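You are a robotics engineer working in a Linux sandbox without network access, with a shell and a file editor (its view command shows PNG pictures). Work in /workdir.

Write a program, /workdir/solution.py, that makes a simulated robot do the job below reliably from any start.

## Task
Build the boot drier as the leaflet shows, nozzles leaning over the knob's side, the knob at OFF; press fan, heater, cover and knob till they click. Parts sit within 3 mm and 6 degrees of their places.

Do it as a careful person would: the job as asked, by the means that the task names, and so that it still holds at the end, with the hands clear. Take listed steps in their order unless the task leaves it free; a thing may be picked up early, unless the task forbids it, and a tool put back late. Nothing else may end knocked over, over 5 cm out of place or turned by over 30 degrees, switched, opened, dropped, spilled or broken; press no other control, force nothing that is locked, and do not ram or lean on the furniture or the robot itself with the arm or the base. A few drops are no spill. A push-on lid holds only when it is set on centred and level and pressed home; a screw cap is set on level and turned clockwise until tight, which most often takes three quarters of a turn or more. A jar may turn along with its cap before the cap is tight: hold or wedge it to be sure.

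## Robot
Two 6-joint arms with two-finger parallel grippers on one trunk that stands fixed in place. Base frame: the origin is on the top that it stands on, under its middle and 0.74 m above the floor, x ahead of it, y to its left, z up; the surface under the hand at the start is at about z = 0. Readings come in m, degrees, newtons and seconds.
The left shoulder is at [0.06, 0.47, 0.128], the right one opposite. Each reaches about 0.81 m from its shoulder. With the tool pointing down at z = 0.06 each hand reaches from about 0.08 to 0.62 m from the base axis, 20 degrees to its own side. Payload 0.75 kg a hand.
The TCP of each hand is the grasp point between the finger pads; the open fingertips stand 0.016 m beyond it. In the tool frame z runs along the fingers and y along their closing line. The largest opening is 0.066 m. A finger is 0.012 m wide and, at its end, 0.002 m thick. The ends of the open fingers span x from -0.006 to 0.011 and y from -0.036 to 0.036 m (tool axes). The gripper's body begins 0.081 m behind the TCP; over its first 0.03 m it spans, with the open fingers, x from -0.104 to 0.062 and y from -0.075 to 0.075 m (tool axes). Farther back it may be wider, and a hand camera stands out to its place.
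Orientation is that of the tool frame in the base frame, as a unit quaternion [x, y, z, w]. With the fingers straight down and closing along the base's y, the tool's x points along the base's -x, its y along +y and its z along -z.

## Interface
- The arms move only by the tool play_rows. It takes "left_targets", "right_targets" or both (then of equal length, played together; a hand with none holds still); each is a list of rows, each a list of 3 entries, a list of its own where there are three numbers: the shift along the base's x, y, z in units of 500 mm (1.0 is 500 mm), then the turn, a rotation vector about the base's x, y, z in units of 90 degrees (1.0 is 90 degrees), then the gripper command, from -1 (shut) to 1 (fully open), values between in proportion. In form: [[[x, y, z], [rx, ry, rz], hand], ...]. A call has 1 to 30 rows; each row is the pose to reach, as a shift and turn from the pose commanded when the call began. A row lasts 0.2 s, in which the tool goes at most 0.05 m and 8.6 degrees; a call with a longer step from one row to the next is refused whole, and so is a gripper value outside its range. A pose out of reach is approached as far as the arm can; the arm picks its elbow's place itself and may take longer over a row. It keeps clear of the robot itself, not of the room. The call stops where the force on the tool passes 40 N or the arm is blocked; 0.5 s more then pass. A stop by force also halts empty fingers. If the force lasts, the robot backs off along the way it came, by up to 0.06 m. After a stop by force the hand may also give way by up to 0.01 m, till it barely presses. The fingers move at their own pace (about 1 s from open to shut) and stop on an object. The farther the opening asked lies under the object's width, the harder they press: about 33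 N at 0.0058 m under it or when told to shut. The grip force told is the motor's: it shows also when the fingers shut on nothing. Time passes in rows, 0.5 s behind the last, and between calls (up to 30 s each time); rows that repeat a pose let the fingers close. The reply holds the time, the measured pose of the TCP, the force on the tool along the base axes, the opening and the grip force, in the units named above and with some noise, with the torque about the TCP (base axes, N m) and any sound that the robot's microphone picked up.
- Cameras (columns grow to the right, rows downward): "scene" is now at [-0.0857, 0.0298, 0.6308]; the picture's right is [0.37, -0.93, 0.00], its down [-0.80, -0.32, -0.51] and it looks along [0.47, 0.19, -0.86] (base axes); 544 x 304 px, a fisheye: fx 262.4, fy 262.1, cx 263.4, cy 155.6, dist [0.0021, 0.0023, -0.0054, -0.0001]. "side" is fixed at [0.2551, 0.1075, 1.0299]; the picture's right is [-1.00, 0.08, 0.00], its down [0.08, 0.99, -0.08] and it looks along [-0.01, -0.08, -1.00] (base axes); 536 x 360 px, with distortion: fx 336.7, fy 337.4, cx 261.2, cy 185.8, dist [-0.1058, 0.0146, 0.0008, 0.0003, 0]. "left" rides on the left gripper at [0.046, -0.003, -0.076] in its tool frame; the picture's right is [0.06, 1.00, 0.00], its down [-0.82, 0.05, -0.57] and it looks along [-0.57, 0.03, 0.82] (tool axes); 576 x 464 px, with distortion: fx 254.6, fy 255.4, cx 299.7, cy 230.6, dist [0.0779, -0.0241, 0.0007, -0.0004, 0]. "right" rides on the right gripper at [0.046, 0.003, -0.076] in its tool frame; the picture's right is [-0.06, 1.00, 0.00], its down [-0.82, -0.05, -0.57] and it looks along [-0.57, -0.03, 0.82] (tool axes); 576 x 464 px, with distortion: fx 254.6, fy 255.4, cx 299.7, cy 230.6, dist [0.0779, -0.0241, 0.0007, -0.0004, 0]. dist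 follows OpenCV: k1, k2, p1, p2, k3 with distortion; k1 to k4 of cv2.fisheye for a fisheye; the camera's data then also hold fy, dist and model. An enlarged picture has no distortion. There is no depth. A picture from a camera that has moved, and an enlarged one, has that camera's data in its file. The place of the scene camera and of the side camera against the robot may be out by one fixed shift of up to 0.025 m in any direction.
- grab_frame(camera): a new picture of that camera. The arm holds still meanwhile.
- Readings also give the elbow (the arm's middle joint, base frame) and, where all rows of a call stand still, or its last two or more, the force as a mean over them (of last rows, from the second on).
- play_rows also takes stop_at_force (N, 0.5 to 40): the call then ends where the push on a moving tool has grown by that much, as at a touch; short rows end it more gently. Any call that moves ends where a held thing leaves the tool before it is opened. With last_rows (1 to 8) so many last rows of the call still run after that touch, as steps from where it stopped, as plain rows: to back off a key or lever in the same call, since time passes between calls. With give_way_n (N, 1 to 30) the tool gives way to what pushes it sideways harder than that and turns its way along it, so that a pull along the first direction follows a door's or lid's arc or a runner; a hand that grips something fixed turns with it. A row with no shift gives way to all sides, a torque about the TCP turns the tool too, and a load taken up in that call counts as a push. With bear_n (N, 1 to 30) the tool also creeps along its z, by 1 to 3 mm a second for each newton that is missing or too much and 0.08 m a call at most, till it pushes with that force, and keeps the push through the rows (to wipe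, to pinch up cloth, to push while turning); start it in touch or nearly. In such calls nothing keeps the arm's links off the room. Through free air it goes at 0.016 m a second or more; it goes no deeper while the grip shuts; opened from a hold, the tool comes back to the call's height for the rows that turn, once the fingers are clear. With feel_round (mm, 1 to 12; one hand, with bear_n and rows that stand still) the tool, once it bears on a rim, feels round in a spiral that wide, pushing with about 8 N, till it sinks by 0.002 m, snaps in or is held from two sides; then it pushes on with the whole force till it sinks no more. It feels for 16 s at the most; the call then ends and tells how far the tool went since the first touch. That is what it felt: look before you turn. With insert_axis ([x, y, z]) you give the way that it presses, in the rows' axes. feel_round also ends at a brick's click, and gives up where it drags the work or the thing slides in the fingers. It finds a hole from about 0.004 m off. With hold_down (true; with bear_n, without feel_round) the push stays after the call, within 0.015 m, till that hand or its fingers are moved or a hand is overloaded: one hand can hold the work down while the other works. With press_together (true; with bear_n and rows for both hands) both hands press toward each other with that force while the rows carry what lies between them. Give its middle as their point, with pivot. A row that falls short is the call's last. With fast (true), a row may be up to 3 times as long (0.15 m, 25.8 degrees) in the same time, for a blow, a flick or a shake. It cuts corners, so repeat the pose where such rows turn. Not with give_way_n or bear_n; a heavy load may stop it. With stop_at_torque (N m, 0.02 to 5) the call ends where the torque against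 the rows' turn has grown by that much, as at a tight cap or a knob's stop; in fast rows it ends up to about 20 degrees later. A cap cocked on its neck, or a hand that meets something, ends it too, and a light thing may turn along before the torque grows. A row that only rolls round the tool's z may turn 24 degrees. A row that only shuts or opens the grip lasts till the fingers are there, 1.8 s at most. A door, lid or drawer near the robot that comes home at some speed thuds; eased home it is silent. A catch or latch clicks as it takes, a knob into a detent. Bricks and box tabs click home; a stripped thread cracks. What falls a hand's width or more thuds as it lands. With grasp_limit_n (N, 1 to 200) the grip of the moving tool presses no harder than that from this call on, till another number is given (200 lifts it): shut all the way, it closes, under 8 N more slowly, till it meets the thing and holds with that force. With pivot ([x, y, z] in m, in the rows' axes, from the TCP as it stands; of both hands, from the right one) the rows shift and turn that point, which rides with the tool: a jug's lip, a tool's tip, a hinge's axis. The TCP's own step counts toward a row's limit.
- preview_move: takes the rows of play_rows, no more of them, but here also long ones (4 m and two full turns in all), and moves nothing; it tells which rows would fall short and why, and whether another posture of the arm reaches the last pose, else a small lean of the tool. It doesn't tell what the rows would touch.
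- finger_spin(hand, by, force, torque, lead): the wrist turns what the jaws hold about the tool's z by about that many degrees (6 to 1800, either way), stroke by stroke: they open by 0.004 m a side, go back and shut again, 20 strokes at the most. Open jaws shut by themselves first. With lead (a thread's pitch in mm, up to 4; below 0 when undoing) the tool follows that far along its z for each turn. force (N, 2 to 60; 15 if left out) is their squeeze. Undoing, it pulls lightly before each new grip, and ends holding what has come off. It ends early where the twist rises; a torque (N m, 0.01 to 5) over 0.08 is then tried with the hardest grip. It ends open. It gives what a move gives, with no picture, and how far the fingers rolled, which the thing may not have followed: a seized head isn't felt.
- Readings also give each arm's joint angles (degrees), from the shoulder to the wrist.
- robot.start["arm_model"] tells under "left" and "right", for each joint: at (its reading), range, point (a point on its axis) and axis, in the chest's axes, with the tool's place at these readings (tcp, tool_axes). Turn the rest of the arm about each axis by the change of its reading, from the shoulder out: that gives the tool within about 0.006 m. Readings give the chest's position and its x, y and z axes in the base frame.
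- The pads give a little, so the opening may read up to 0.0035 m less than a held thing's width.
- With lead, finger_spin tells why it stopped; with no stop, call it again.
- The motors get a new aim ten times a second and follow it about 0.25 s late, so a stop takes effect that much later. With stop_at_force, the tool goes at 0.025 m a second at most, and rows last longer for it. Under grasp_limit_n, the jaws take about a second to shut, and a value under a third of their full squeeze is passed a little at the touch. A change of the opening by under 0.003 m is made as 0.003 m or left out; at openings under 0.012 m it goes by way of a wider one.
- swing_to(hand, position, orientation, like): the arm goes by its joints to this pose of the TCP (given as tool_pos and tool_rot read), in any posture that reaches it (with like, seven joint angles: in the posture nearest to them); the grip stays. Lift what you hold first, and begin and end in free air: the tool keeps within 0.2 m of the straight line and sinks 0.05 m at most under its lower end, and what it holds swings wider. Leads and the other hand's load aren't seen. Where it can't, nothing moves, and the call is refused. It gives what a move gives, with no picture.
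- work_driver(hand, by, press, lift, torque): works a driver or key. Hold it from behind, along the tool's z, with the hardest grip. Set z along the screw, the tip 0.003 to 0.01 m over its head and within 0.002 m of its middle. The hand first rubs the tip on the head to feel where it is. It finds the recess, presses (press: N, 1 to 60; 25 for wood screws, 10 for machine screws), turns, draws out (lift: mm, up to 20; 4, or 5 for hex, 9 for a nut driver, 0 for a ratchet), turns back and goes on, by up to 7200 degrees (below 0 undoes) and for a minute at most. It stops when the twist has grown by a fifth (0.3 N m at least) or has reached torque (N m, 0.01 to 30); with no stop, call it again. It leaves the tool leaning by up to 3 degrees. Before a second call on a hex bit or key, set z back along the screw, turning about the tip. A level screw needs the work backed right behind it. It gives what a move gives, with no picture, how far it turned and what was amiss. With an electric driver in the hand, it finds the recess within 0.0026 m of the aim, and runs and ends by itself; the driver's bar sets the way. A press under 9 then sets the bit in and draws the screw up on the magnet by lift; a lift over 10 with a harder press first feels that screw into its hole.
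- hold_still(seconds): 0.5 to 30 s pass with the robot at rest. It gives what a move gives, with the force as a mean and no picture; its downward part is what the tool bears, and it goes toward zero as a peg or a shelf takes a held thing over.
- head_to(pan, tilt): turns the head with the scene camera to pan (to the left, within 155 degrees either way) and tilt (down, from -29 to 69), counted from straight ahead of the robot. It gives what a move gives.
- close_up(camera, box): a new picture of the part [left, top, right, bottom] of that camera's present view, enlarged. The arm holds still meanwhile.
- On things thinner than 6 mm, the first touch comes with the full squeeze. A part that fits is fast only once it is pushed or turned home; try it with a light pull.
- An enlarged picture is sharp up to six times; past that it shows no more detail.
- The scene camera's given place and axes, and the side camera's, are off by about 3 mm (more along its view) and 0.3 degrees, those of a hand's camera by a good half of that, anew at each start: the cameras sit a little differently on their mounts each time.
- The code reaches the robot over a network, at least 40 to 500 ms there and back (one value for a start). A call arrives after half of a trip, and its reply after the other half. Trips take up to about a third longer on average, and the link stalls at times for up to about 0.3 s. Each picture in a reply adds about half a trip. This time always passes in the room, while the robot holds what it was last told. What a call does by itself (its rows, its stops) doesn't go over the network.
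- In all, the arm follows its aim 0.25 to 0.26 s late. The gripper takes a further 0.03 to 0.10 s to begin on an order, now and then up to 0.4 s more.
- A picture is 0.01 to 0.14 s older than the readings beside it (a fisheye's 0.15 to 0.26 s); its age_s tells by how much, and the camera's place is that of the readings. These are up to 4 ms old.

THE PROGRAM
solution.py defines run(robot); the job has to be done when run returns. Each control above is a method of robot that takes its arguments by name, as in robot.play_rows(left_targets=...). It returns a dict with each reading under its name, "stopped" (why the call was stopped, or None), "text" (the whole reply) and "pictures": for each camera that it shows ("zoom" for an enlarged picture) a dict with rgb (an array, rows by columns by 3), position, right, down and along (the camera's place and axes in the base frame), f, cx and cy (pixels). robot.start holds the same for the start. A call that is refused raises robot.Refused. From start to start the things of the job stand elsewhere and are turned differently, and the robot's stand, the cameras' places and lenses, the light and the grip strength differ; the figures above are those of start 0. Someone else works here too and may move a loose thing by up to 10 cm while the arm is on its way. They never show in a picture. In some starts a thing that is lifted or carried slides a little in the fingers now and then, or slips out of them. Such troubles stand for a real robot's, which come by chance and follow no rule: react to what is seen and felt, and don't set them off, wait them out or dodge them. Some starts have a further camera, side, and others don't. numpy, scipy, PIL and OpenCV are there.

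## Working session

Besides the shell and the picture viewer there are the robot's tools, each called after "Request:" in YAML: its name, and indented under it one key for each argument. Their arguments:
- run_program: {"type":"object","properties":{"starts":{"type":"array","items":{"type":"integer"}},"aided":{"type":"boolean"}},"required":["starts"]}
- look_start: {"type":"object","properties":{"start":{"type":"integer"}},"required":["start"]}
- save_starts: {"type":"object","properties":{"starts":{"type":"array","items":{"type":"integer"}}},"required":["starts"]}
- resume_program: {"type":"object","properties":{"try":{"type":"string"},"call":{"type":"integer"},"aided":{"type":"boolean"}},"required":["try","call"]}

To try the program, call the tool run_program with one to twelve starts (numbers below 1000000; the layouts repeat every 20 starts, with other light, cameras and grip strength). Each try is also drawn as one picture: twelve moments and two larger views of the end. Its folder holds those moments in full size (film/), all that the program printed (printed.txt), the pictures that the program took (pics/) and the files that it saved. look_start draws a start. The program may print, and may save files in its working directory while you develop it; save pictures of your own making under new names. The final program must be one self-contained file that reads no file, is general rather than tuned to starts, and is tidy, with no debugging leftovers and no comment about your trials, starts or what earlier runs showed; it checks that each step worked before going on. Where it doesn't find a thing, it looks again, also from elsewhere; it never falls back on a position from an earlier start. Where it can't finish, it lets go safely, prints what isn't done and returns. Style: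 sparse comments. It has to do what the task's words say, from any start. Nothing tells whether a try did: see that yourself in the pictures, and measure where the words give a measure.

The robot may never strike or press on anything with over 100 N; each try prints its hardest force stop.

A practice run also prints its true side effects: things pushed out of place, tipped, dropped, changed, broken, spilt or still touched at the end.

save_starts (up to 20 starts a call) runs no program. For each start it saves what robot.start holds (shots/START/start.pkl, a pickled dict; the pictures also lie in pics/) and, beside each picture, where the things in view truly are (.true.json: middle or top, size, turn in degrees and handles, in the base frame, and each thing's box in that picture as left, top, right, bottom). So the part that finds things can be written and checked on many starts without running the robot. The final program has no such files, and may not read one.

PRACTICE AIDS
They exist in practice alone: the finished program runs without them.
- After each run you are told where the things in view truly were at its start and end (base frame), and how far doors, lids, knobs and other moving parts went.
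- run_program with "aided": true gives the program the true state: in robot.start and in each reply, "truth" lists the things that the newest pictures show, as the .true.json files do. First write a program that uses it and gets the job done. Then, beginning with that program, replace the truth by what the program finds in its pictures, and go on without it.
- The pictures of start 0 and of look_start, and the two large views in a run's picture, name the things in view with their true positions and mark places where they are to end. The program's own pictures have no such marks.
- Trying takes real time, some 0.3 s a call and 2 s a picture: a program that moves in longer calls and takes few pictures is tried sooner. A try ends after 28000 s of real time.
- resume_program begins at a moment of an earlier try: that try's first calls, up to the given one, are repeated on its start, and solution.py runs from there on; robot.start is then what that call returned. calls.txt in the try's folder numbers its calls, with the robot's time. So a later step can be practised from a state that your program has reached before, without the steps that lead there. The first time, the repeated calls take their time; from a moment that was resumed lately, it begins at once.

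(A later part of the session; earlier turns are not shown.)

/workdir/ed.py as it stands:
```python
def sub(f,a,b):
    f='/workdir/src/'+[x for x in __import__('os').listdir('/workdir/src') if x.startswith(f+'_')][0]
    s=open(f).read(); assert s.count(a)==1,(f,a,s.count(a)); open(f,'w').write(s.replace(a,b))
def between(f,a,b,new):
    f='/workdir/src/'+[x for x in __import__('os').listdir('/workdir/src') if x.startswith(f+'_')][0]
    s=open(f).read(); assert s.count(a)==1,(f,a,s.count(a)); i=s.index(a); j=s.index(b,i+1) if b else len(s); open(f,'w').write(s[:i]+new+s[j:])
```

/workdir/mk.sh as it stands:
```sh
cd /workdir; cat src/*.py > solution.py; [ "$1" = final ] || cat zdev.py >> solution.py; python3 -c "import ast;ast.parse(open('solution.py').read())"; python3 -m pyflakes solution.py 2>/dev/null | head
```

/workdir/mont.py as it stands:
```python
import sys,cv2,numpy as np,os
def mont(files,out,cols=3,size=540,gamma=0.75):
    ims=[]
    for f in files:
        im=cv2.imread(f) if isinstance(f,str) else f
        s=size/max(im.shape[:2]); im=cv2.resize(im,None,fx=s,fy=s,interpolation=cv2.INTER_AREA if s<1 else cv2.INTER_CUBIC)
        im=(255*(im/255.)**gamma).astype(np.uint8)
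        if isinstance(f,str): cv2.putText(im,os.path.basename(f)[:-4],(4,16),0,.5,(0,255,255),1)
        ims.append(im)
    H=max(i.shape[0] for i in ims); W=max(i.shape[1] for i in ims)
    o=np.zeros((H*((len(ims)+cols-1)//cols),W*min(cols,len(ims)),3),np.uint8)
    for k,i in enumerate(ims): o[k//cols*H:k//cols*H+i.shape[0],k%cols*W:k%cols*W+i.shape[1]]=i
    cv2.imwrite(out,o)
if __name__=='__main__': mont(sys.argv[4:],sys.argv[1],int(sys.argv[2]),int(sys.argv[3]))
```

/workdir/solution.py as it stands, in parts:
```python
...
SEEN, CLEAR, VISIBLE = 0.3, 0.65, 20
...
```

```bash
cd /workdir && cat src/g_* src/h_*
```

```text
# ---------------------------------------------------------------- the arms

LINKS = ((2, (0, 0, 0)), (1, (59.5, 0, 300)), (1, (0, 0, 300)), (2, (0, 0, 0)), (1, (0, 0, 0)), (2, (0, 0, 199.7)))
LOWEST, HIGHEST = np.array([[-170, -100, 20, -172, 10, -172], [170, 67.5, 172, 172, 124, 172]])
STIFFNESS = np.array([1.0, 6.5, 4.5, 0.65, 2.0, 0.5])  # N m per degree
STILL = np.array([0.025, 0.025, 0.03, 0.07, 0.07, 0.15])
WIDEST = 66 * MM
FINGER = np.array([[-75, -20, 20, 7, 28], [-58, -22, 26, 7, 28], [-47, -29, 29, 6.5, 28],
                   [-36, -24, 21, 5.3, 26], [16, -3.3, 8.7, 0, 2]])  # z, x range, y range from the tip's inner face
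FINGER_SHAPE = Shape().loft('black', *[span(a - 1, b + 1, c - 0.5, d + 1, z + 1) for z, a, b, c, d in FINGER]).done()
FOREARM = Shape().loft('black', rect(90, 90, -300), rect(110, 110, 40)).done()
FINGER_POINTS = np.array([(x, y, z) for z in range(16, -72, -4)
                          for a, b, c, d in [[np.interp(z, FINGER[:, 0], column) for column in FINGER.T[1:]]]
                          for x in (a, (a + b) / 2, b) for y in (c, d)]) * MM
HAND = np.array([(x, y, -84, 19) for x in (-7, 7) for y in range(-63, 64, 18)]
                + [(0, 0, z, 35) for z in range(-110, -201, -30)]
                + [(50, 0, -86, 18), (-45, 0, -132, 22), (-75, 0, -122, 31), (-98, 0, -116, 29)]) * MM


def make_wrist():
    shape = Shape()
    for x0, x1, y, z0, z1 in ((-26, 26, 75, -111, -81), (-38, 38, 38, -240, -111), (-125, -30, 30, -150, -90)):
        shape.loft('black', span(x0, x1, -y, y, z0), span(x0, x1, -y, y, z1))
    shape.loft('black', *[rect(50, 54, z) @ ry(-35).T + [46, 0, -76] for z in (-36, 4)])
    return shape.done()


def make_open_tips():
    shape = Shape()
    for side in (1, -1):
        rings = [span(x0, x1, *sorted((side * (32.95 + y0), side * (32.95 + y1))), z) for x0, x1, y0, y1, z in (
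            (-6.9, 13.5, 0, 19.1, -14), (-1.7, 8.3, 0, 1.5, 17.2), (3.2, 3.4, 0.7, 0.8, 17.21))]
        shape.loft('black', *rings, caps=False, soft=True)
    return Kind(shape, 'black', [block(10, 69, -14, 17, 3)])


class Joints(Frame):
    """The end of an arm whose joint readings are each off by an unknown angle."""

    def __init__(self, belief, shoulder):
        self.shoulder, self.q, self.offsets = np.array(shoulder), np.zeros(6), np.zeros(6)
        super().__init__(belief, covariance=np.eye(6) * 2.0 ** 2)

    def chain(self, q):
        T, frames = pose(p=self.shoulder), []
        for k, (axis, link) in enumerate(LINKS):
            frames.append(T @ pose(spin(axis, q[..., k])))
            T = frames[-1] @ at(*link)
        return frames + [T]

    def forward(self, q):
        return self.chain(q)[-1]

    def inverse(self, T):
        w = T[..., :3, 3] - 0.1997 * T[..., :3, 2] - self.shoulder
        upper, crank = np.hypot(0.0595, 0.3), np.arctan2(0.0595, 0.3)
        bend = np.arccos(np.clip(((w * w).sum(-1) - upper ** 2 - 0.09) / (0.6 * upper), -1, 1))
        rise = np.arctan2(norm(w[..., :2], axis=-1), w[..., 2])
        rise -= np.arctan2(0.3 * np.sin(bend), upper + 0.3 * np.cos(bend))
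        swing = np.arctan2(w[..., 1], w[..., 0])
        M = (rz(np.degrees(swing)) @ ry(np.degrees(rise + bend))).swapaxes(-1, -2) @ T[..., :3, :3]
        return np.degrees(np.stack([swing, rise - crank, bend + crank, np.arctan2(M[..., 1, 2], M[..., 0, 2]),
                                    np.arccos(np.clip(M[..., 2, 2], -1, 1)),
                                    np.arctan2(M[..., 2, 1], -M[..., 2, 0])], -1))

    def gravity(self, q):
        """Roughly the torque that the arm's weight puts on each joint."""
        frames = self.chain(q)
        weights = [(10, 2, frames[2][..., :3, 3]), (10, 3, frames[3][..., :3, 3]),
                   (16, 6, (frames[6] @ at(0, 0, -110))[..., :3, 3])]
        return np.stack([sum(w * np.cross(T[..., :3, axis], T[..., :3, 3] - p)[..., 2] for w, n, p in weights if k < n)
                         for k, (T, (axis, _)) in enumerate(zip(frames, LINKS))], -1)

    def set(self, q):
        self.q, self.local = q, self.forward(q + self.offsets)
        self.belief.refresh()

    def correct(self, d):
        self.offsets = self.offsets + d
        self.set(self.q)

    def jacobian(self, point):
        J = np.zeros((6, len(self.belief.P)))
        for k, T in enumerate(self.chain(self.q + self.offsets)[:6]):
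            axis = T[:3, LINKS[k][0]]
            J[:, self.slots.start + k] = np.r_[np.radians(np.cross(axis, point - T[:3, 3])), axis]
        return J


class Slack:
    """How far each joint rests from its command: it sags, and lags the way it last moved, the more under load."""

    def __init__(self, joints):
        self.joints = joints
        self.mean = np.c_[np.zeros(6), [0.14, 0.2, 0.13, 0.12, 0.18, 0.15],
                          [0, -0.08, -0.07, -0.2, -0.12, 0], [0, 0.042, 0.045, 0.1, 0.03, 0]]
        doubt = np.c_[np.full((6, 2), (0.08, 0.06)), [0, 0.015, 0.02, 0.1, 0.1, 0], [0, 0.008, 0.012, 0.05, 0.03, 0]]
        self.P = doubt[:, :, None] ** 2 * np.eye(4)

    def terms(self, q, way, torque=0):
        load = self.joints.gravity(q)
        return np.stack(np.broadcast_arrays(1, way, load, way * np.abs(load - torque)), -1)

    def command(self, q, way=0, torque=0):
        """What brings the joints to q while they move this way and exert this torque."""
        return q + (self.terms(q, way, torque) * self.mean).sum(-1) + torque / STIFFNESS

    def learn(self, q, way, sent, travel):
        self.P[:, 0, 0] += 0.015 ** 2 + min(0.001 * travel, 0.1) ** 2
        H = self.terms(q, way)
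        PH = np.einsum('jab,jb->ja', self.P, H)
        gain = PH / ((H * PH).sum(1) + (0.12 if travel < 25 else 0.2) ** 2)[:, None] * (way != 0)[:, None]
        self.mean += gain * np.clip(sent - self.command(q, way), -0.5, 0.5)[:, None]
        self.P -= gain[:, :, None] * PH[:, None]


class Arm:
    def __init__(self, world, name, side):
        self.robot, self.name, self.side = world.robot, name, side
        self.joints = Joints(world.belief, (0.06, 0.47 * side, 0.128))
        self.slack = Slack(self.joints)
        self.tool = Frame(world.belief, EYE, self.joints, spread(2, 0.6))
        self.tips, self.wrist = Thing(world.belief, 'fingers', make_open_tips(), EYE, self.tool), make_wrist()
        self.held, self.width, self.opening, self.snaps, self.calibrated = None, 0, WIDEST, 0, False
        self.home = self.joints.inverse(at(220, 470 * side, 280, ry(180)))
        self.read(self.robot.start)
        self.sent, self.lens = self.q, self.robot.start['pictures'][name]
        self.mount = inv(self.joints.T) @ camera_pose(self.lens)
        self.camera = Frame(world.belief, self.mount, self.tool, spread((1.3, 1.2, 1.9), 0.25))

    @property
    def q(self):
        return self.joints.q

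    @property
    def parked(self):
        return np.abs(self.q - self.home).max() < 8

    @property
    def empty(self):
        return self.gap < self.width - 5.5 * MM

    def slides(self):
        """The ways in which the held part may slide between the pads."""
        turns = np.array([[0, 6, 0], [0, 0, 4]])
        swings = np.radians(np.cross(turns, self.held.local[:3, 3] - PAD))
        return np.r_[np.diag([3 * MM] * 6)[[0, 2]], np.c_[swings, turns]]

    def call(self, control, **arguments):
        try:
            reply = control(**arguments)
        except self.robot.Refused as refusal:
            raise Trouble(refusal) from refusal
        self.read(reply)
        if reply['stopped']:
            self.sent = self.q
            raise Trouble(reply['stopped'])

    def read(self, reply):
        value = lambda key: reply[f'{self.name}_{key}']
        q = self.joints.inverse(pose(Rotation.from_quat(value('tool_rot')).as_matrix(), value('tool_pos')))
        self.tool.fade(np.exp(-norm(q - self.q) / 60), spread(2, 0.6))
        self.joints.set(q)
        self.gap, self.squeeze, self.angles = value('finger_gap'), value('finger_force'), value('joint angles')
        self.force = np.array(value('ft_force'))
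        self.snaps += any(sound in str(reply.get('heard')) for sound in ('snap', 'click'))

    def solve(self, T):
        """The joint readings that put the tool at these true poses."""
        return self.joints.inverse(T @ inv(self.tool.local)) - self.joints.offsets

    def strain(self, q):
        """A cost that grows near the joints' limits and is infinite beyond them."""
        room = np.minimum(q - LOWEST, HIGHEST - q)
        cost = np.exp(-np.maximum(room, 0) / [5, 4, 14, 6, 12, 6]) @ [3, 2, 4, 4, 4, 4]
        return np.where(room.min(-1) > 0, cost, np.inf)

    def body(self, q, opening):
        """Centres and radii of spheres that cover the arm."""
        frames = self.joints.chain(q + self.joints.offsets)
        finger = FINGER_POINTS + [0, opening / 2, 0]
        hand = np.r_[finger, finger * [1, -1, 1], HAND[:, :3]]
        shoulder, elbow, wrist = (frames[k][:3, 3] for k in (1, 2, 3))
        limbs = np.r_[np.linspace(shoulder, elbow, 6)[4:], np.linspace(elbow, wrist, 8)]
        radii = np.r_[np.zeros(2 * len(finger)), HAND[:, 3], np.full(len(limbs), 48 * MM)]
        return np.r_[apply(frames[-1] @ self.tool.local, hand), limbs], radii

    def pieces(self):
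        jaw = pose(p=(0, max(self.gap, self.width if self.held else 0) / 2, 0))
        fingers = [(FINGER_SHAPE, self.tool.T @ T @ jaw) for T in (EYE, at(5.4, 0, 0, rz(180)))]
        return fingers + [(self.wrist, self.tool.T), (FOREARM, self.joints.chain(self.q + self.joints.offsets)[3])]

    def anchor(self):
        """Rows count from the commanded pose, which no reading tells; this sets it to a known one."""
        self.sent = self.slack.command(self.q)
        T = self.joints.forward(self.sent)
        self.call(self.robot.swing_to, hand=self.name, position=T[:3, 3].tolist(), like=list(self.angles),
                  orientation=Rotation.from_matrix(T[:3, :3]).as_quat().tolist())

    def play(self, commands):
        """Sends joint commands as rows of tool poses, with more rows where a step would be too long."""
        poses = [self.joints.forward(self.sent)]
        for a, b in zip([self.sent, *commands], commands):
            d = delta(poses[-1], self.joints.forward(b))
            count = int(max(norm(d[:3]) / 0.04, norm(d[3:]) / 7.5)) + 1
            poses += list(self.joints.forward(np.linspace(a, b, count + 1)[1:]))
        grip = float(2 * self.opening / WIDEST - 1)
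        for first in range(0, len(poses) - 1, 30):
            steps = [delta(poses[first], T) for T in poses[first + 1:first + 31]]
            rows = [[(d[:3] / 0.5).tolist(), (d[3:] / 90).tolist(), grip] for d in steps]
            self.call(self.robot.play_rows, **{self.name + '_targets': rows})
        self.sent = commands[-1]

    def follow(self, path, rest=True, torque=0):
        """Moves through joint readings, led by the slack; to rest, the lead is dropped, lest the joints creep on."""
        path = np.array([self.q, *path])
        ways = np.sign(np.diff(path, axis=0)) * (np.ptp(path, axis=0) > STILL)
        commands = self.slack.command(path, np.r_[ways[:1], ways], torque)
        self.play([*commands, commands[-1]] + rest * [commands[-1], self.slack.command(path[-1])])
        if rest:
            self.slack.learn(self.q, ways[-1], commands[-1], norm(self.q - path[0]))

    def glide(self, goal, pace=8 * MM, rest=True, force=(0, 0, 0)):
        """A straight move to a true tool pose, the soft joints bent so that the fingertips give a force."""
        start, d = self.tool.T, delta(self.tool.T, goal)
        count = int(max(norm(d[:3]) / pace, norm(d[3:]) / 2.5) * 1.4) + 1
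        shares = np.sin(np.linspace(0, np.pi / 2, count + 1)[1:])
        path = self.solve(np.array([moved(start, d * share) for share in shares]))
        if (path < LOWEST - 2).any() or (path > HIGHEST + 2).any() or np.abs(np.diff([self.q, *path], axis=0)).max() > 25:
            raise Trouble('out of reach')
        self.follow(path, rest, np.degrees(force @ self.joints.jacobian(apply(start, TIP))[:3, self.joints.slots]))

    def bear_down(self, goal, up, floor, limit):
        """Goes down the line through a pose by small steps, till the floor, a limit of force or a snap."""
        snaps, push = self.snaps, 0
        top = height = (self.tool.T - goal)[:3, 3] @ up
        for _ in range(45):
            aside = (self.tool.T - goal)[:3, 3] - height * up
            play = 1.5 * MM if push or top - height > 5 * MM else 0
            step = aside * min(1, play / (norm(aside) + 1e-9)) + up * (height - (1 if push else 2.5) * MM)
            self.glide(shifted(goal, step), rest=False, force=-up * push)
            gain = height - (self.tool.T - goal)[:3, 3] @ up
            height, load = height - gain, self.force @ up
            if height < floor or self.snaps > snaps or push and load > limit and gain < 0.5 * MM:
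                break
            if gain < 1 * MM:
                push = (push or max(load - 3, 1)) + np.clip(limit + 1 - load, 0.1, 3.5)
            elif load < 5:
                push = 0
        self.play([self.slack.command(self.q)] * 3)
        self.tool.loosen(spread(0.7, 0.25))

    def miss(self, goal):
        """How far the tool, or the foot of its load, is from where a goal puts it; height counts less."""
        local = self.held.local if self.held else EYE
        d = delta(self.tool.T @ local, goal @ local)
        return norm(d * [1, 1, 0.3, 0.5 * MM, 0.5 * MM, 0.5 * MM])

    def settle(self, goal, within=1 * MM, tries=3):
        for _ in range(tries):
            if self.miss(goal) > within:
                self.glide(goal)

    def swing(self, corners):
        """A free move through joint readings that slows down at its end."""
        path = []
        for a, b in zip([self.q, *corners], corners):
            count = int(np.abs((b - a) / [3, 3, 3.5, 6, 6, 7]).max()) + 1
            shares = np.linspace(0, 1, count + 1)[1:]
            if b is corners[-1]:
                shares = np.r_[shares[:-1], 1 - np.array([0.5, 0.2, 0.07, 0]) / count]
            path += [a + (b - a) * share for share in shares]
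        self.follow(path)

    def grip(self, opening):
        self.opening = min(opening, WIDEST)
        self.play([self.sent] * 4)

    def look(self, point=None, radius=0):
        """A hand-camera picture: all that it sees, or enlarged round a point."""
        size = np.array(self.lens['rgb'].shape[1::-1])
        centre = half = size / 2
        if point is not None:
            p = apply(inv(self.camera.T), point)
            half = np.clip(self.lens['f'] * radius / p[2], 60, size[1] / 2)
            centre = np.clip(self.lens['f'] * p[:2] / p[2] + [self.lens['cx'], self.lens['cy']], half, size - half)
        box = np.r_[centre - half, centre + half].astype(int).tolist()
        picture = self.robot.close_up(camera=self.name, box=box)['pictures']['zoom']
        self.joints.set(self.joints.inverse(camera_pose(picture) @ inv(self.mount)))
        return View(picture, self.camera)


# ---------------------------------------------------------------- planning

MARGIN, LIFT = 28 * MM, 45 * MM


def approach_opening(width):
    return min(width + 16 * MM, WIDEST)


def release_opening(width):
    return min(width + 9 * MM, WIDEST)


class Room:
    """Boxes round things, for the arms to keep clear of."""

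    def __init__(self, placed):
        self.into = np.array([inv(T @ pose(p=centre)) for kind, T in placed for centre, _ in kind.blocks])
        self.half = np.concatenate([kind.blocks[:, 1] for kind, _ in placed])

    def distances(self, points, boxes=slice(None)):
        d = np.abs(apply(self.into[boxes], points)) - self.half[boxes, None]
        return norm(np.maximum(d, 0), axis=2) + np.minimum(d.max(2), 0)

    def clearance(self, points, radii):
        floor, sparse = (points[:, 2] - radii).min(), slice(None, None, -7)
        near = np.flatnonzero(self.distances(points[sparse]).min(1) < 0.15)
        return min(floor, (self.distances(points, near) - radii).min(initial=1))


def route(arm, room, goal, space):
    """Joint-space corners from here to the goal that keep the arm and its load clear."""
    load = np.zeros((0, 3)) if arm.held is None else apply(arm.held.local, arm.held.kind.hull)

    def state(q):
        points, radii = arm.body(q, max(arm.gap, arm.opening))
        T = arm.joints.forward(q + arm.joints.offsets) @ arm.tool.local
        points, radii = np.r_[apply(T, load), points], np.r_[np.zeros(len(load)), radii]
        return room.clearance(points, radii), points

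    ends = [state(arm.q), state(goal)]
    if ends[1][0] < space:
        raise NoWay('no room')

    def free(a, b):
        count = int(np.abs((b - a) / [1.5, 1.5, 2, 4, 4, 6]).max()) + 2
        for q in np.linspace(a, b, count)[np.argsort(np.arange(count) % 4, kind='stable')]:
            clearance, points = state(q)
            away = [c - 2 * MM + 0.2 * norm(points - p, axis=1).min() for c, p in ends]
            if clearance < min(MARGIN, *away):
                return False
        return True

    if free(arm.q, goal):
        return [goal]

    def detour(q, size):
        if random.random() < 0.4:
            return q + size * (random.normal(size=6) * [1, 0, 2, 1, 2, 1] + random.random() * np.array([0, -12, 3, 0, 7, 0]))
        T = arm.joints.forward(q)
        away = random.random() * UP - random.random() * T[:3, 2] + 0.3 * random.normal(size=3)
        return arm.joints.inverse(shifted(T, 0.06 * size * away))

    random, exits = np.random.default_rng(0), ([arm.q], [goal])
    for attempt in range(500):
        end = attempt % 2
        own, other = exits[end], exits[1 - end]
        q = np.clip(detour(own[0], 1 + 0.03 * attempt ** 0.9), LOWEST + 2, HIGHEST - 2)
        if free(own[0], q):
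            own.append(q)
            for p in other[:1] + other[:0:-1][:4]:
                if free(p, q):
                    return [c for c in ([p, q] if end else [q, p]) if c is not arm.q and c is not goal] + [goal]
    raise NoWay('no clear way')


class Planner:
    """Chooses arm and grasp for a part, and where to set it down on the way if one grasp won't do."""

    def __init__(self, world, part, seat, holder=None):
        self.world, self.part, self.seat, self.kind = world, part, seat, part.kind
        self.others = [(t.kind, t.T) for t in world.things if t.known and t is not part]
        self.room = Room(self.others)
        grasps = self.kind.grasps + ([(inv(part.local), holder.width)] if holder else [])
        self.grasps = np.array([grasp for grasp, _ in grasps])
        self.choices = [(arm, *grasp) for arm in world.arms for grasp in grasps]
        self.held = holder and (world.arms.index(holder) + 1) * len(grasps) - 1

    def reach(self, poses, rise, lean):
        """The cost of each choice of arm and grasp at each pose of the part, obstacles aside."""
        tools = poses[:, None] @ self.grasps
        slant = 180 - tilt_of(tools)
        usable = (slant < 100) & ((tools[..., 2, :3] @ HAND[:, :3].T - HAND[:, 3]).min(-1) + tools[..., 2, 3] > 0)
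        costs = []
        for arm in self.world.arms:
            low, high = arm.solve(tools[usable]), arm.solve(shifted(tools[usable], UP * rise))
            cost = np.full(usable.shape, np.inf)
            cost[usable] = np.where(np.abs(high - low).max(-1) < 40, arm.strain(low) + arm.strain(high), np.inf) / 2
            costs.append(cost + (slant / lean) ** 2)
        return np.concatenate(costs, 1)

    def crowding(self, T, k, opening, rise):
        """A cost for how near the arm comes to anything as it rises from the part."""
        arm, grasp, width = self.choices[k]
        itself, least, held = Room([(self.kind, T)]), 1, k == self.held
        for height in (0, rise, *np.arange(10 * MM, rise, 14 * MM)):
            body = arm.body(arm.solve(shifted(T @ grasp, UP * height)), opening(width))
            least = min(least, self.room.clearance(*body))
            if least < 0 if held else least < 1 * MM or (itself.distances(body[0]) - body[1]).min() < 0:
                return np.inf
        return 5 * np.exp(-least / (5 * MM))

    def spots(self, rests):
        """Free, flat places to set the part down, in several headings."""
        board, radius = self.world.board, norm(self.kind.shape.corners[:, :2], axis=1).max()
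        grid = np.stack(np.meshgrid(np.arange(0.12, 0.47, 0.02), np.arange(-0.42, 0.43, 0.02), 0.03), -1).reshape(-1, 3)
        inset = (np.array([0.135, 0.35]) - np.abs(apply(inv(board.T), grid)[:, :2])).min(1)
        space = Room([p for p in self.others if p[0] is not board.kind]).distances(grid).min(0) - radius
        worth = np.where((np.abs(inset) > radius + 8 * MM) & (space > 12 * MM), np.minimum(space, 0.09), 0)
        poses, costs = [], []
        while worth.max() > 0 and len(poses) < 26 * 18 * len(rests):
            k = worth.argmax()
            worth[norm(grid - grid[k], axis=1) < 0.065] = 0
            place = np.r_[grid[k, :2], BOARD_TOP * (inset[k] > 0)]
            poses += [pose(rz(a), place) @ rest for rest in rests for a in range(0, 360, 20)]
            pale = self.kind.paint == 'white' and inset[k] < 0
            costs += [4 + 3 * norm(place - self.part.middle) + 2 * np.exp(-space[k] / 0.02) + 2 * pale] * 18 * len(rests)
        return np.array(poses).reshape(-1, 4, 4), np.array(costs)

    def search(self, rests, shunned):
        seats = np.array([self.seat.T @ twin for twin in self.kind.twins])
        spots, fees = self.spots(rests) if rests else (np.zeros((0, 4, 4)), [])
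        poses, first_seat = np.concatenate([[self.part.T], spots, seats]), 1 + len(spots)
        cost = np.r_[self.reach(poses[:first_seat], LIFT, 40), self.reach(seats, self.seat.rise, 22)]
        cost[0] += [3 * shunned.count(k) for k in range(len(self.choices))]
        fees, checked = np.r_[np.inf, fees, np.zeros(len(seats))], set()
        if self.held:
            cost[0], checked = np.where(np.arange(len(self.choices)) == self.held, 0, np.inf), {(0, self.held)}
            cost[first_seat:, self.held] += np.inf if self.seat.jammed else 0

        def check(legs):
            for place, k in set(legs) - checked:
                opening, rise = (release_opening, self.seat.rise) if place >= first_seat else (approach_opening, LIFT)
                cost[place, k] += self.crowding(poses[place], k, opening, rise)
                checked.add((place, k))

        if rests:
            check((p, k) for p, k in zip(*np.nonzero(cost < np.inf)) if p == 0 or p >= first_seat)
        for _ in range(3000):
            value, stages = np.where(np.arange(len(poses)) < first_seat, np.inf, 0), []
            for _ in range(4 if rests else 1):
                onward = cost + (value + fees)[:, None]
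                target = onward.argmin(0)
                total = cost + onward[target, np.arange(len(target))]
                stages.insert(0, (total.argmin(1), target))
                value[:first_seat] = total[:first_seat].min(1)
            if value[0] == np.inf:
                return np.inf, None
            here, legs = 0, []
            for choice, target in stages:
                if here < first_seat:
                    legs += [(here, choice[here]), (target[choice[here]], choice[here])]
                    here = legs[-1][0]
            if checked.issuperset(legs):
                place, k = legs[1]
                return value[0], (k, poses[place], place >= first_seat)
            check(legs)
        return np.inf, None

    def shelve(self):
        """The handiest place to set the held part down."""
        spots, fees = self.spots(self.kind.rests)
        costs = self.reach(spots, LIFT, 40)[:, self.held] + fees
        for k in np.argsort(costs)[:np.isfinite(costs).sum()]:
            if self.crowding(spots[k], self.held, approach_opening, LIFT) < np.inf:
                return spots[k]
        raise Trouble('no place for the ' + self.part.name)

    def plan(self, shunned):
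        """The first leg: the index of a choice, the pose to bring the part to, and whether that is its seat."""
        cost, leg = self.search([], list(shunned))
        if cost > 10:
            cost, leg = self.search(self.kind.rests[:1], list(shunned))
        if leg is None:
            cost, leg = self.search(self.kind.rests, list(shunned))
        if leg is None:
            raise Trouble('no way to hold the ' + self.part.name)
        return leg
```

```bash
cd /workdir && cat src/i_* zdev.py dev.py
```

```text
# ---------------------------------------------------------------- the job

NUDGES = np.diag([4 * MM, 4 * MM, 0, 0, 0, 3])[[0, 1, 5]]
MISFITS = np.diag([2 * MM, 2 * MM, 5 * MM, 4, 4, 5])
GENTLE, LIGHT, FIRM = 7, 11, 33  # N
SURVEY_POSES = ((230, 190, 25, 0), (260, 90, 70, 12), (330, 250, -10, -12))  # x, y, heading, lean


def differ(A, B, shift, degrees):
    d = delta(A, B)
    return norm(d[:3]) > shift * MM or norm(d[3:]) > degrees


class Seat:
    """A place in the case or in the part of another seat, with the heights above it of its mouth and of free air.

    A part that snaps in has a crown, the height at which it can be pressed."""

    def __init__(self, parts, on, place, entry, rise, crown=0):
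        self.parts, self.on, self.local = parts, on, at(*place)
        self.entry, self.rise, self.crown = entry * MM, rise * MM, crown * MM
        self.part, self.approach, self.jammed, self.snapped, self.presses = None, None, False, False, 0

    @property
    def host(self):
        return self.on.part if isinstance(self.on, Seat) else self.on

    @property
    def T(self):
        return self.host.T @ self.local

    def holds(self, shift, degrees):
        """Whether a part sits here, within so many mm and degrees."""
        if self.part is None:
            return False
        middle = pose(p=self.part.kind.shape.middle)
        return not differ(self.local @ middle, self.part.local @ middle, shift, degrees)

    @property
    def done(self):
        return self.snapped if self.crown else self.holds(2.4, 4.5)

    def vacate(self):
        if self.part:
            self.part.attach(None)
        self.part, self.snapped, self.presses = None, False, 0


class Builder(World):
    def __init__(self, robot):
        super().__init__(robot)
        self.arms, self.shunned = [Arm(self, 'left', 1), Arm(self, 'right', -1)], []
        cover = Seat([self.cover], self.case, (0, 0, 47.8), 7.2, 35, 26.8)
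        tubes = [Seat(self.tubes, cover, (x, 0, 10.2), 22.3, 42) for x in (-60, 60)]
        self.seats = [Seat([self.filter], self.case, (-72, 0, 12), 16, 56),
                      Seat([self.fan], self.case, (-8, 0, 18), 17, 52, 29),
                      Seat([self.heater], self.case, (62, 0, 11.5), 12.5, 58, 34),
                      cover, *tubes, *[Seat(self.nozzles, tube, (0, 0, 90), 20, 45) for tube in tubes],
                      Seat([self.knob], self.case, (60, -70, 34.2), 9.8, 31, 18)]

    def loose(self):
        return [thing for thing in (self.case, *self.parts) if thing.parent is None]

    def observe_build(self, views):
        return self.observe(views, self.case, moves=NUDGES, company=[seat.part for seat in self.seats if seat.part])

    def travel(self, arm, q, space=-3 * MM):
        if arm.strain(q) == np.inf:
            raise NoWay('out of reach')
        room = Room([(t.kind, t.T) for t in self.things if t.known and t is not arm.held])
        arm.swing(route(arm, room, q, space))

    def park(self, *arms):
        for arm in arms:
            if not arm.parked:
                self.travel(arm, arm.home)

    def glance(self, thing):
        return [self.zoom(thing.middle, 1.3 * thing.kind.shape.radius)]

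    def survey(self):
        """Finds every loose thing with the head camera and checks the seated ones, the arms out of its way."""
        self.park(*self.arms)
        for pan in (0, 15, -15):
            self.aim_head(pan)
            views = self.overview()
            if not (self.board.known or self.find_board(views)):
                continue
            self.leaflet.known = self.leaflet.known or self.find_leaflet(views)
            self.case.known = self.case.known and bool(self.observe_build(self.glance(self.case)))
            for thing in self.loose():
                if thing.known and thing is not self.case:
                    thing.known = self.observe(self.glance(thing), thing, moves=NUDGES) is not False
            for thing in self.loose():
                thing.known = thing.known or self.find(views, thing, self.zoom)
            if all(thing.known for thing in self.loose()):
                break
        if not self.case.known:
            raise Trouble("can't find the case")
        for seat in self.seats:
            if seat.part and self.observe(self.glance(seat.part), seat.part, moves=MISFITS) is False:
                part = seat.part
                if self.find(views, part, self.zoom):
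                    seat.vacate()
                part.known = True

    def hover(self, arm):
        """Yields hand-camera views from a few places over the board."""
        self.park(*(other for other in self.arms if other is not arm))
        for x, y, heading, lean in SURVEY_POSES:
            R = rz(-heading * arm.side) @ ry(180 - lean)
            for z in (205, 280):
                try:
                    self.travel(arm, arm.solve(at(x, y * arm.side, z, R)), MARGIN)
                except NoWay:
                    continue
                yield [arm.look()]
                break

    def take_in(self, views, skip=()):
        """Learns from all that these views show; returns the loose things that aren't where they were."""
        if self.orient(views) is False:
            return []
        things = [t for t in (self.case, *self.parts) if t.known and t not in skip]
        things.sort(key=lambda t: -t.kind.shape.radius / norm(t.middle - views[0].camera[:3, 3]) ** 0.5)
        return [t for t in things if self.observe(views, t) is False and t.parent is None]

    def calibrate(self, arm):
        """The fingers show how the camera sits, and known things how the joint readings are off."""
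        arm.grip(WIDEST)
        for views in self.hover(arm):
            self.observe(views, arm.tips)
            self.take_in(views)
        arm.calibrated = bool(self.orient([arm.look()]))
        if not arm.calibrated:
            raise Trouble(f"the {arm.name} camera doesn't see what the head saw")

    def hunt(self, part):
        """Looks for a part with the hand cameras."""
        for arm in self.arms:
            for views in self.hover(arm):
                self.orient(views)
                if self.find(views, part, arm.look):
                    return
        raise Trouble(f"can't find the {part.name}")

    def pick(self, arm, part, grasp, width):
        """Takes a part, unless it has moved so much that a new plan is due."""
        planned = part.T @ grasp
        arm.grip(approach_opening(width))
        self.travel(arm, arm.solve(shifted(planned, UP * LIFT)))
        views = [arm.look()]
        for thing in self.take_in(views, [part]):
            if norm(thing.middle - part.middle) < 0.1 and self.observe(self.glance(thing), thing) is False:
                raise Trouble(f"the {thing.name} isn't where it was")
        for height in (18 * MM, 3 * MM, 0):
            if not self.observe(views if height > 10 * MM else [arm.look()], part, moves=NUDGES):
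                raise Trouble(f"the {part.name} isn't where it was")
            if differ(planned, part.T @ grasp, 10, 12):
                return
            arm.settle(shifted(part.T @ grasp, UP * height), (1.6 if height else 0.8) * MM)
        arm.grip(0)
        if not -5 * MM < arm.gap - width < 3 * MM:
            arm.grip(approach_opening(width))
            raise Trouble(f'missed the {part.name}')
        arm.held, arm.width = part, width
        error = delta(inv(grasp), inv(arm.tool.T) @ part.T) * [1, 0, 1, 0, 1, 0]
        part.reset(moved(inv(grasp), error), arm.tool, spread(0.4, 0.6))
        part.loosen(arm.slides().T @ arm.slides() / 25)
        arm.glide(shifted(arm.tool.T, UP * 14 * MM), 4 * MM, rest=False)
        arm.glide(shifted(arm.tool.T, UP * (LIFT - 14 * MM)))
        self.check_load(arm, [arm.look()])

    def confirm(self, glances, thing, moves):
        """Looks at a thing from several sides; whether any of them showed it."""
        return any([self.observe(views, thing, moves=moves) for views in glances])

    def check_load(self, arm, hand, head=None):
        if arm.empty or not self.confirm((hand, head or self.glance(arm.held)), arm.held, arm.slides()):
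            raise Trouble(f"the {arm.held.name} isn't in the hand as it was")

    def let_go(self, arm, rise, opening):
        part, arm.held = arm.held, None
        part.attach(None)
        arm.grip(opening)
        arm.glide(shifted(arm.tool.T, UP * rise), 5 * MM)

    def set_down(self, arm, part, T):
        """Puts the held part down, unless it has slid so much that a new plan is due."""
        grasp = inv(part.local)
        self.travel(arm, arm.solve(shifted(T @ grasp, UP * LIFT)))
        views = [arm.look()]
        self.take_in(views, [part])
        self.check_load(arm, views)
        if differ(grasp, inv(part.local), 4, 6):
            return
        arm.settle(shifted(T @ inv(part.local), UP * 7 * MM), 1.6 * MM)
        arm.bear_down(T @ inv(part.local), UP, -8 * MM, GENTLE)
        self.let_go(arm, LIFT, approach_opening(arm.width))
        level = self.resting(part.kind, self.upright(part.T, part.kind))[0][0]
        part.reset(level, None, spread((2, 2, 0.7), (0.7, 0.7, 2)))
        if not self.observe([arm.look()], part, moves=NUDGES):
            raise Trouble(f"the {part.name} didn't stay where it was put")

    def sight(self, arm, seat, afresh=False):
        """Measures the seat and the held part from the head and from the hand; returns these views."""
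        head, hand = [self.zoom(seat.T[:3, 3], 0.13)], [arm.look()]
        if afresh:
            seen = self.observe_build(head)
            self.orient(hand)
            if not (seen or self.observe_build(hand)):
                raise Trouble("the case isn't where it was")
        if arm.held:
            self.check_load(arm, hand, head)
        hosts = [seat.host]
        while hosts[-1].parent:
            hosts.append(hosts[-1].parent)
        seen = [self.observe(views, host, moves=MISFITS / 4 if host in self.tubes else ())
                for views in (head, hand) for host in hosts[::-1]]
        return (hand, head) if afresh or any(seen) else self.sight(arm, seat, True)

    def insert(self, arm, part, seat, twin):
        """Puts the held part in its seat, unless one of them has moved so much that a new plan is due."""
        def goal(height=0, aside=(0, 0, 0)):
            return shifted(seat.T @ pose(p=UP * height) @ twin @ inv(part.local), aside)

        def sink(floor, limit, aside=(0, 0, 0)):
            arm.bear_down(goal(0, aside), seat.T[:3, 2], floor, limit)
            self.sight(arm, seat, True)
            return (inv(seat.T) @ part.T @ inv(twin))[2, 3]

        grasp, planned, snaps = inv(part.local), seat.T, arm.snaps
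        self.travel(arm, arm.solve(goal(seat.rise)))
        self.sight(arm, seat, True)
        across = unit(arm.tool.T[:3, 1] * [1, 1, 0]) * 2 * MM
        along = np.cross(across, UP)
        for aside in (0 * UP, 0 * UP, along, -along, across, -across):
            for gap in (10, 4, 3, 3):
                if differ(planned, seat.T, 15, 10) or differ(grasp, inv(part.local), 4, 6):
                    return
                arm.glide(goal(seat.entry + gap * MM, aside))
                self.sight(arm, seat)
                if gap < 5 and arm.miss(goal(seat.entry + gap * MM, aside)) < 1.1 * MM:
                    break
            height = sink(-3 * MM, LIGHT, aside)
            if height < seat.entry - 3.5 * MM:
                break
        else:
            seat.jammed = True
            raise Trouble(f"the {part.name} won't go in")
        for _ in range(2):
            if arm.snaps == snaps and (seat.crown or height > 1.5 * MM):
                before, height = height, sink(-5 * MM, 0.66 * arm.squeeze)
                if before - height < 1 * MM:
                    break
        seat.approach = arm, inv(seat.T) @ arm.tool.T
        self.let_go(arm, seat.rise, release_opening(arm.width))
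        seat.part, seat.snapped = part, arm.snaps > snaps
        lift = pose(p=UP * height * (height > 3 * MM and not seat.snapped))
        part.reset(seat.local @ lift, seat.host, spread((0.4, 0.4, 0.7), (0.7, 0.7, 1.5)))
        self.verify(arm, seat)

    def verify(self, arm, seat):
        part = seat.part
        if not (self.confirm(self.sight(arm, seat, True), part, MISFITS) or seat.snapped):
            seat.vacate()
            raise Trouble(f"the {part.name} isn't in its seat")

    def press(self, seat):
        """Presses a part home with the shut fingertips."""
        def goal(height=0):
            R = (seat.T @ tool)[:3, :3]
            return pose(R, apply(seat.T, UP * (seat.crown + height)) - R @ TIP)

        (arm, tool), seat.presses = seat.approach, seat.presses + 1
        proud, snaps = max((seat.part.local - seat.local)[2, 3], 0), arm.snaps
        arm.grip(0)
        self.travel(arm, arm.solve(goal(proud + 20 * MM)))
        self.sight(arm, seat, True)
        for height in (10 * MM, 5 * MM):
            arm.settle(goal(proud + height))
            self.sight(arm, seat)
        arm.bear_down(goal(), seat.T[:3, 2], -7 * MM, FIRM)
        seat.snapped = arm.snaps > snaps
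        arm.glide(goal(seat.rise))
        seat.part.loosen(spread((0.3, 0.3, 2), 1))
        self.verify(arm, seat)

    def fill(self, seat):
        """Brings a part to its seat, by way of other places if it needs another grasp."""
        def effort(part):
            distance = norm(part.middle - seat.T[:3, 3]) + 0.3 * (tilt_of(part.T) > 45)
            return part.parent not in [arm.tool for arm in self.arms], part.parent is not None, not part.known, distance

        part = min(seat.parts, key=effort)
        if not part.known:
            self.hunt(part)
        for _ in range(14):
            holder = next((arm for arm in self.arms if arm.held), None)
            planner = Planner(self, part, seat, holder)
            k, target, final = planner.plan([] if holder else self.shunned)
            arm, grasp, width = planner.choices[k]
            self.park(*(other for other in self.arms if other is not arm))
            if not holder:
                self.shunned.append(k)
                self.pick(arm, part, grasp, width)
            elif final:
                self.insert(arm, part, seat, inv(seat.T) @ target)
            else:
                self.set_down(arm, part, target)
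                self.shunned, seat.jammed = [], seat.jammed and bool(arm.held)
            if seat.part:
                return

    def recover(self):
        """Gets the hands clear, then looks at everything anew."""
        for arm in self.arms:
            if not arm.parked:
                if arm.tool.T[2, 3] < 0.25:
                    with suppress(Trouble):
                        arm.glide(shifted(arm.tool.T, UP * LIFT))
                arm.anchor()
            if arm.held and arm.empty:
                arm.held.attach(None)
                arm.held.known, arm.held = False, None
        self.survey()

    def persist(self, done, step, tries=12):
        """Repeats a step till it is done, and recovers after any trouble."""
        troubled = False
        for _ in range(tries):
            try:
                if troubled:
                    self.recover()
                troubled = False
                if done():
                    return True
                step()
            except Trouble as trouble:
                print('Trouble:', trouble)
                troubled = True
        return done()

    def prepare(self):
        if not self.case.known:
            for arm in self.arms:
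                arm.anchor()
                arm.swing([arm.home])
            self.survey()
        for arm in self.arms:
            if not arm.calibrated:
                self.calibrate(arm)

    def advance(self, seat):
        if seat.crown and seat.presses < 2 and seat.holds(seat.entry / MM - 2, 15):
            self.press(seat)
        else:
            seat.vacate()
            self.fill(seat)

    def build(self):
        if not self.persist(lambda: all(arm.calibrated for arm in self.arms), self.prepare, 3):
            return
        for _ in range(3):
            for seat in self.seats:
                self.shunned = []
                if not self.persist(lambda: seat.done, partial(self.advance, seat)) and not seat.holds(3, 6):
                    return
            with suppress(Trouble):
                self.survey()
            if all(seat.done for seat in self.seats):
                return

    def stand_down(self):
        """Sets down what is still held and takes the hands away."""
        for arm in self.arms:
            self.persist(lambda: not arm.held,
                         lambda: self.set_down(arm, arm.held, Planner(self, arm.held, None, arm).shelve()), 3)
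        self.persist(lambda: all(arm.parked for arm in self.arms), lambda: self.park(*self.arms), 3)


def run(robot):
    builder = Builder(robot)
    builder.build()
    builder.stand_down()
    missing = [seat.parts[0].name for seat in builder.seats if not seat.done]
    print('Not done: ' + ', '.join(missing) if missing else 'The boot drier is built.')


# ================================================================ DEV ONLY
import time as _time, traceback as _tb, json as _json
np.set_printoptions(precision=1, suppress=True, linewidth=200)
_U = np.array([1e3, 1e3, 1e3, 1, 1, 1]); _S = dict(calls=0, pics=0, clock=0, t0=_time.time(), f=None, views=[], truth=None)
def L(*a):
    if _S['f'] is None: _S['f'] = open('log.txt', 'w')
    print('%d %.0f' % (_S['calls'], _S['clock']), *a, file=_S['f'], flush=True)
class _Robot:
    def __init__(s, r): s.r, s.start, s.Refused = r, r.start, r.Refused
    def __getattr__(s, n):
        def call(**k):
            rep = getattr(s.r, n)(**k); _S['calls'] += 1; _S['clock'] = rep.get('clock', _S['clock'])
            extra = [l for l in rep['text'].split('\n') if l.split(':')[0] not in rep and 'joints allow' not in l] if n == 'play_rows' else []
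            if extra or rep.get('stopped') or rep.get('heard'): L('TEXT', n, extra, rep.get('stopped'), rep.get('heard'))
            if rep.get('truth'): _S['truth'] = rep['truth']
            return rep
        return call
def _wrap(cls, name, before=None, after=None):
    f = getattr(cls, name)
    def g(s, *a, **k):
        c = before(s, *a, **k) if before else None
        r = f(s, *a, **k)
        if after: after(s, r, c, *a, **k)
        return r
    setattr(cls, name, g)
def _view(s, r, c, pic, frame):
    _S['pics'] += 1; s.n = _S['pics']; s.im = None
    w = _S['w']; fr = w.belief.frames; ix = lambda x: None if x is None else fr.index(x)
    snap = dict(P=w.belief.P.astype(np.float64), frames=[(f.local, ix(f.parent), getattr(f, 'known', None)) for f in fr], balance=w.balance, table=PAINT['table'],
        arms=[(a.q, a.joints.offsets, a.gap, a.width, ix(a.held), a.mount, a.opening) for a in w.arms], seats=[(ix(x.part), x.snapped, x.jammed) for x in w.seats], lens={k: v for k, v in w.lens.items() if k != 'rgb'},
        pic=dict(f=pic['f'], cx=pic['cx'], cy=pic['cy'], jpg=cv2.imencode('.jpg', pic['rgb'], [1, 98, cv2.IMWRITE_JPEG_SAMPLING_FACTOR, 0x111111])[1].tobytes()), frame=ix(frame))
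    with open('snaps.bin', 'ab') as f: _pk.dump(_zl.compress(_pk.dumps(snap)), f)
import pickle as _pk, zlib as _zl
_wrap(Builder, '__init__', lambda s, r: _S.__setitem__('w', s))
_wrap(View, '__init__', after=_view)
_F = []
def _fit(s, r, c, *a, **k):
    if len(a) == 6 and len(a[5]) == 5 and a[5][-1] == 1.5: _S['k'] = len(_F)
    _F.append(s)
_wrap(Fit, '__init__', after=_fit); _wrap(Belief, 'absorb', lambda s, H, b, c, a: _S.__setitem__('cov', a))
def _draw(view, shape, T, others, ok):
    if view.im is None: view.im = cv2.resize(view.rgb[:, :, ::-1], None, fx=1.5, fy=1.5, interpolation=cv2.INTER_CUBIC)
    o = Outline(view, shape, T, others, 300)
    if len(o.points) > 1:
        uv, n = o.project(T); off, rate = o.match(T, 2)
        for p, of, r in zip(uv, off, rate):
            cv2.circle(view.im, tuple(np.round(((p + .5) * 1.5 - .5) * 8).astype(int).tolist()), 8, (0, 0, 255) if not ok else (0, 255, 0) if abs(of) < 1.2 and r > .25 else (255, 0, 255), -1, cv2.LINE_AA, 3)
    cv2.imwrite('v%03d.jpg' % view.n, view.im)
def _obs(s, r, T0, views, t, *a, **k):
    if r is None: return
    f = _F[_S['k']] if not r else next(f for f in _F[::-1] if f.__dict__.get('covariance') is _S['cov'])
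    L('   obs v%d' % views[0].n, t.name + '+' * bool(k.get('company')), r, '%.2f' % f.score, f.seen, delta(T0, f.T) * _U, ('JUMP from %.2f' % _F[_S['k']].score) if r and len(k.get('moves', ())) and f is _F[-1] and len(_F) > 7 + _S['k'] else '')
    if not (r and k.get('company')): _draw(views[0], merge([(x.kind.shape, x.T) for x in (t, *k.get('company', ()))]), EYE, s.around(t, *k.get('company', ())), r)
_wrap(World, 'observe', lambda s, views, t, *a, **k: (_F.clear(), t.T)[1], _obs)
def _gl(s, r, c, goal, *a, **k):
    L('  glide', s.name[0], c * _U, 'err', delta(goal, s.tool.T) * _U, 'F', s.force, '' if k.get('rest', True) else 'push %.0f' % norm(k.get('force', 0)))
_wrap(Arm, 'glide', lambda s, goal, *a, **k: delta(s.tool.T, goal), _gl)
_wrap(Arm, 'swing', after=lambda s, r, c, cs: L('  swing', s.name[0], len(cs), s.q, 'err', s.q - cs[-1]))
_wrap(Arm, 'grip', after=lambda s, r, c, o: L('  grip %.0f -> %.1f' % (o * 1e3, s.gap * 1e3), s.force))
_wrap(Builder, 'pick', lambda s, arm, p, g, w: L('PICK', arm.name, p.name, '%.0f' % (w * 1e3), 'lean %.0f' % (180 - tilt_of(p.T @ g)), p.middle * 1e3, 'tilt %.0f' % tilt_of(p.T)),
      lambda s, r, c, arm, p, g, w: L(' in hand', arm.held and delta(inv(g), p.local) * _U))
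_wrap(Builder, 'set_down', lambda s, arm, p, T: L('SET', p.name, T[:3, 3] * 1e3))
def _rel(arm, seat):
    return min((delta(t, inv(seat.T) @ arm.held.T) * _U for t in arm.held.kind.twins), key=lambda d: norm(d[3:])) if arm.held and arm.held in seat.parts else ''
_wrap(Builder, 'sight', after=lambda s, r, c, arm, seat, *a: (_S.__setitem__('seat', seat), L(' sight', _rel(arm, seat))))
_wrap(Builder, 'calibrate', after=lambda s, r, c, arm: L('CAL', arm.name, arm.joints.offsets))
_wrap(Builder, 'survey', after=lambda s, r, c: L('SURVEY', [t.name for t in s.things if not t.known]))
_wrap(Trouble, '__init__', lambda s, *a: L('TROUBLE', a))
def _ver(s, r, c, arm, seat):
    p = seat.part; L('SEATED', p.name, 'snap', seat.snapped, 'done', seat.done, delta(seat.local, p.local) * _U)
    _S.setdefault('sum', []).append('%s%s' % (p.name[:3], '' if seat.done else '?'))
_wrap(Builder, 'verify', after=_ver)
_wrap(Builder, 'insert', lambda s, arm, p, seat, T: L('INSERT', p.name, 'lean %.0f' % (180 - tilt_of(seat.T @ T @ inv(p.local)))))
_wrap(Builder, 'press', lambda s, seat: (L('PRESS'), _S.setdefault('sum', []).append('+')))
_wrap(Arm, 'bear_down', lambda s, *a: L(' bear', a[-1]))
_wrap(Builder, 'stand_down', lambda s: [L('END', x.part.name, delta(x.local, x.part.local) * _U) for x in s.seats if x.part])
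_run = run
def run(robot):
    try: _run(_Robot(robot))
    except Exception: L(_tb.format_exc()); print(_tb.format_exc()[-500:])
    print(' '.join(_S.get('sum', [])), 'calls', _S['calls'], 'pics', _S['pics'], 'sim %.0f real %.0f' % (_S['clock'], _time.time() - _S['t0']))
import glob,pickle,time,sys,os
for f in sorted(glob.glob('/workdir/src/*.py')): exec(compile(open(f).read(),f,'exec'))
from mont import mont
np.set_printoptions(precision=2,suppress=True,linewidth=180)
def camof(p):
    u,_,v=np.linalg.svd(np.c_[p['right'],p['down'],p['along']]); return pose(u@v,p['position'])
def draw(view,shape,T,others=(),s=2,img=None,col=None):
    im=cv2.resize(view.rgb[:,:,::-1],None,fx=s,fy=s,interpolation=cv2.INTER_CUBIC) if img is None else img
    o=Outline(view,shape,T,others,700)
    if len(o.points)<2: return im
    uv,n=o.project(T); off,rate=o.match(T,2)
    for p,of,r in zip(uv,off,rate):
        cv2.circle(im,tuple(np.round(((p+.5)*s-.5)*8).astype(int).tolist()),int(6*s),col or((0,255,0) if abs(of)<1.2 and r>.25 else (255,0,255)),-1,cv2.LINE_AA,3)
    return im
U=np.array([1e3,1e3,1e3,1,1,1])
import json
def truth(start):
    best=[]
    for c in('side','scene'):
        t=json.load(open('/workdir/shots/%d/pics/000_%s.true.json'%(start%20,c)))['things']
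        best+=[x for x in t if not any(x['name']==y['name'] and x['centre']==y['centre'] for y in best)]
    return best
import zlib
_SN={}
class _R:
    start=pickle.load(open('/workdir/shots/0/start.pkl','rb'))
def snaps(run):
    if run not in _SN:
        f=open(glob.glob('/workdir/runs/%s/snaps.bin'%run)[0],'rb'); _SN[run]=out=[]
        try:
            while 1: out.append(pickle.load(f))
        except EOFError: pass
    return _SN[run]
def restore(run,n,*more):
    """world as it was when view n was taken, and that view (plus later views)"""
    w=Builder(_R); fr=w.belief.frames; get=lambda n: pickle.loads(zlib.decompress(snaps(run)[n-1])); s=get(n); at_=lambda i: None if i is None else fr[i]
    w.belief.P=s['P']; w.balance=s['balance']; PAINT['table']=s['table']; w.lens=dict(s['lens'],rgb=_R.start['pictures']['scene']['rgb'])
    for f,(local,parent,known) in zip(fr,s['frames']):
        f.local,f.parent=local,at_(parent)
        if known is not None: f.known=known
    for a,(q,off,gap,width,held,mount,opening) in zip(w.arms,s['arms']):
        a.joints.offsets=off; a.joints.set(q); a.gap,a.width,a.held,a.mount,a.opening=gap,width,at_(held),mount,opening
    for x,(p,sn,j) in zip(w.seats,s['seats']): x.part,x.snapped,x.jammed=at_(p),sn,j
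    w.belief.refresh(); vs=[]
    for k in (n,*more):
        s=get(k); vs.append(View(dict(s['pic'],rgb=cv2.imdecode(np.frombuffer(s['pic']['jpg'],np.uint8),1)),fr[s['frame']]))
    return (w,*vs)
```

```bash
cd /workdir && python3 -c "
from ed import *
sub('f','rival.support > fit.support + VISIBLE','rival.support > fit.support + 2 * VISIBLE')
" && bash mk.sh
```

```text
(no output)
```

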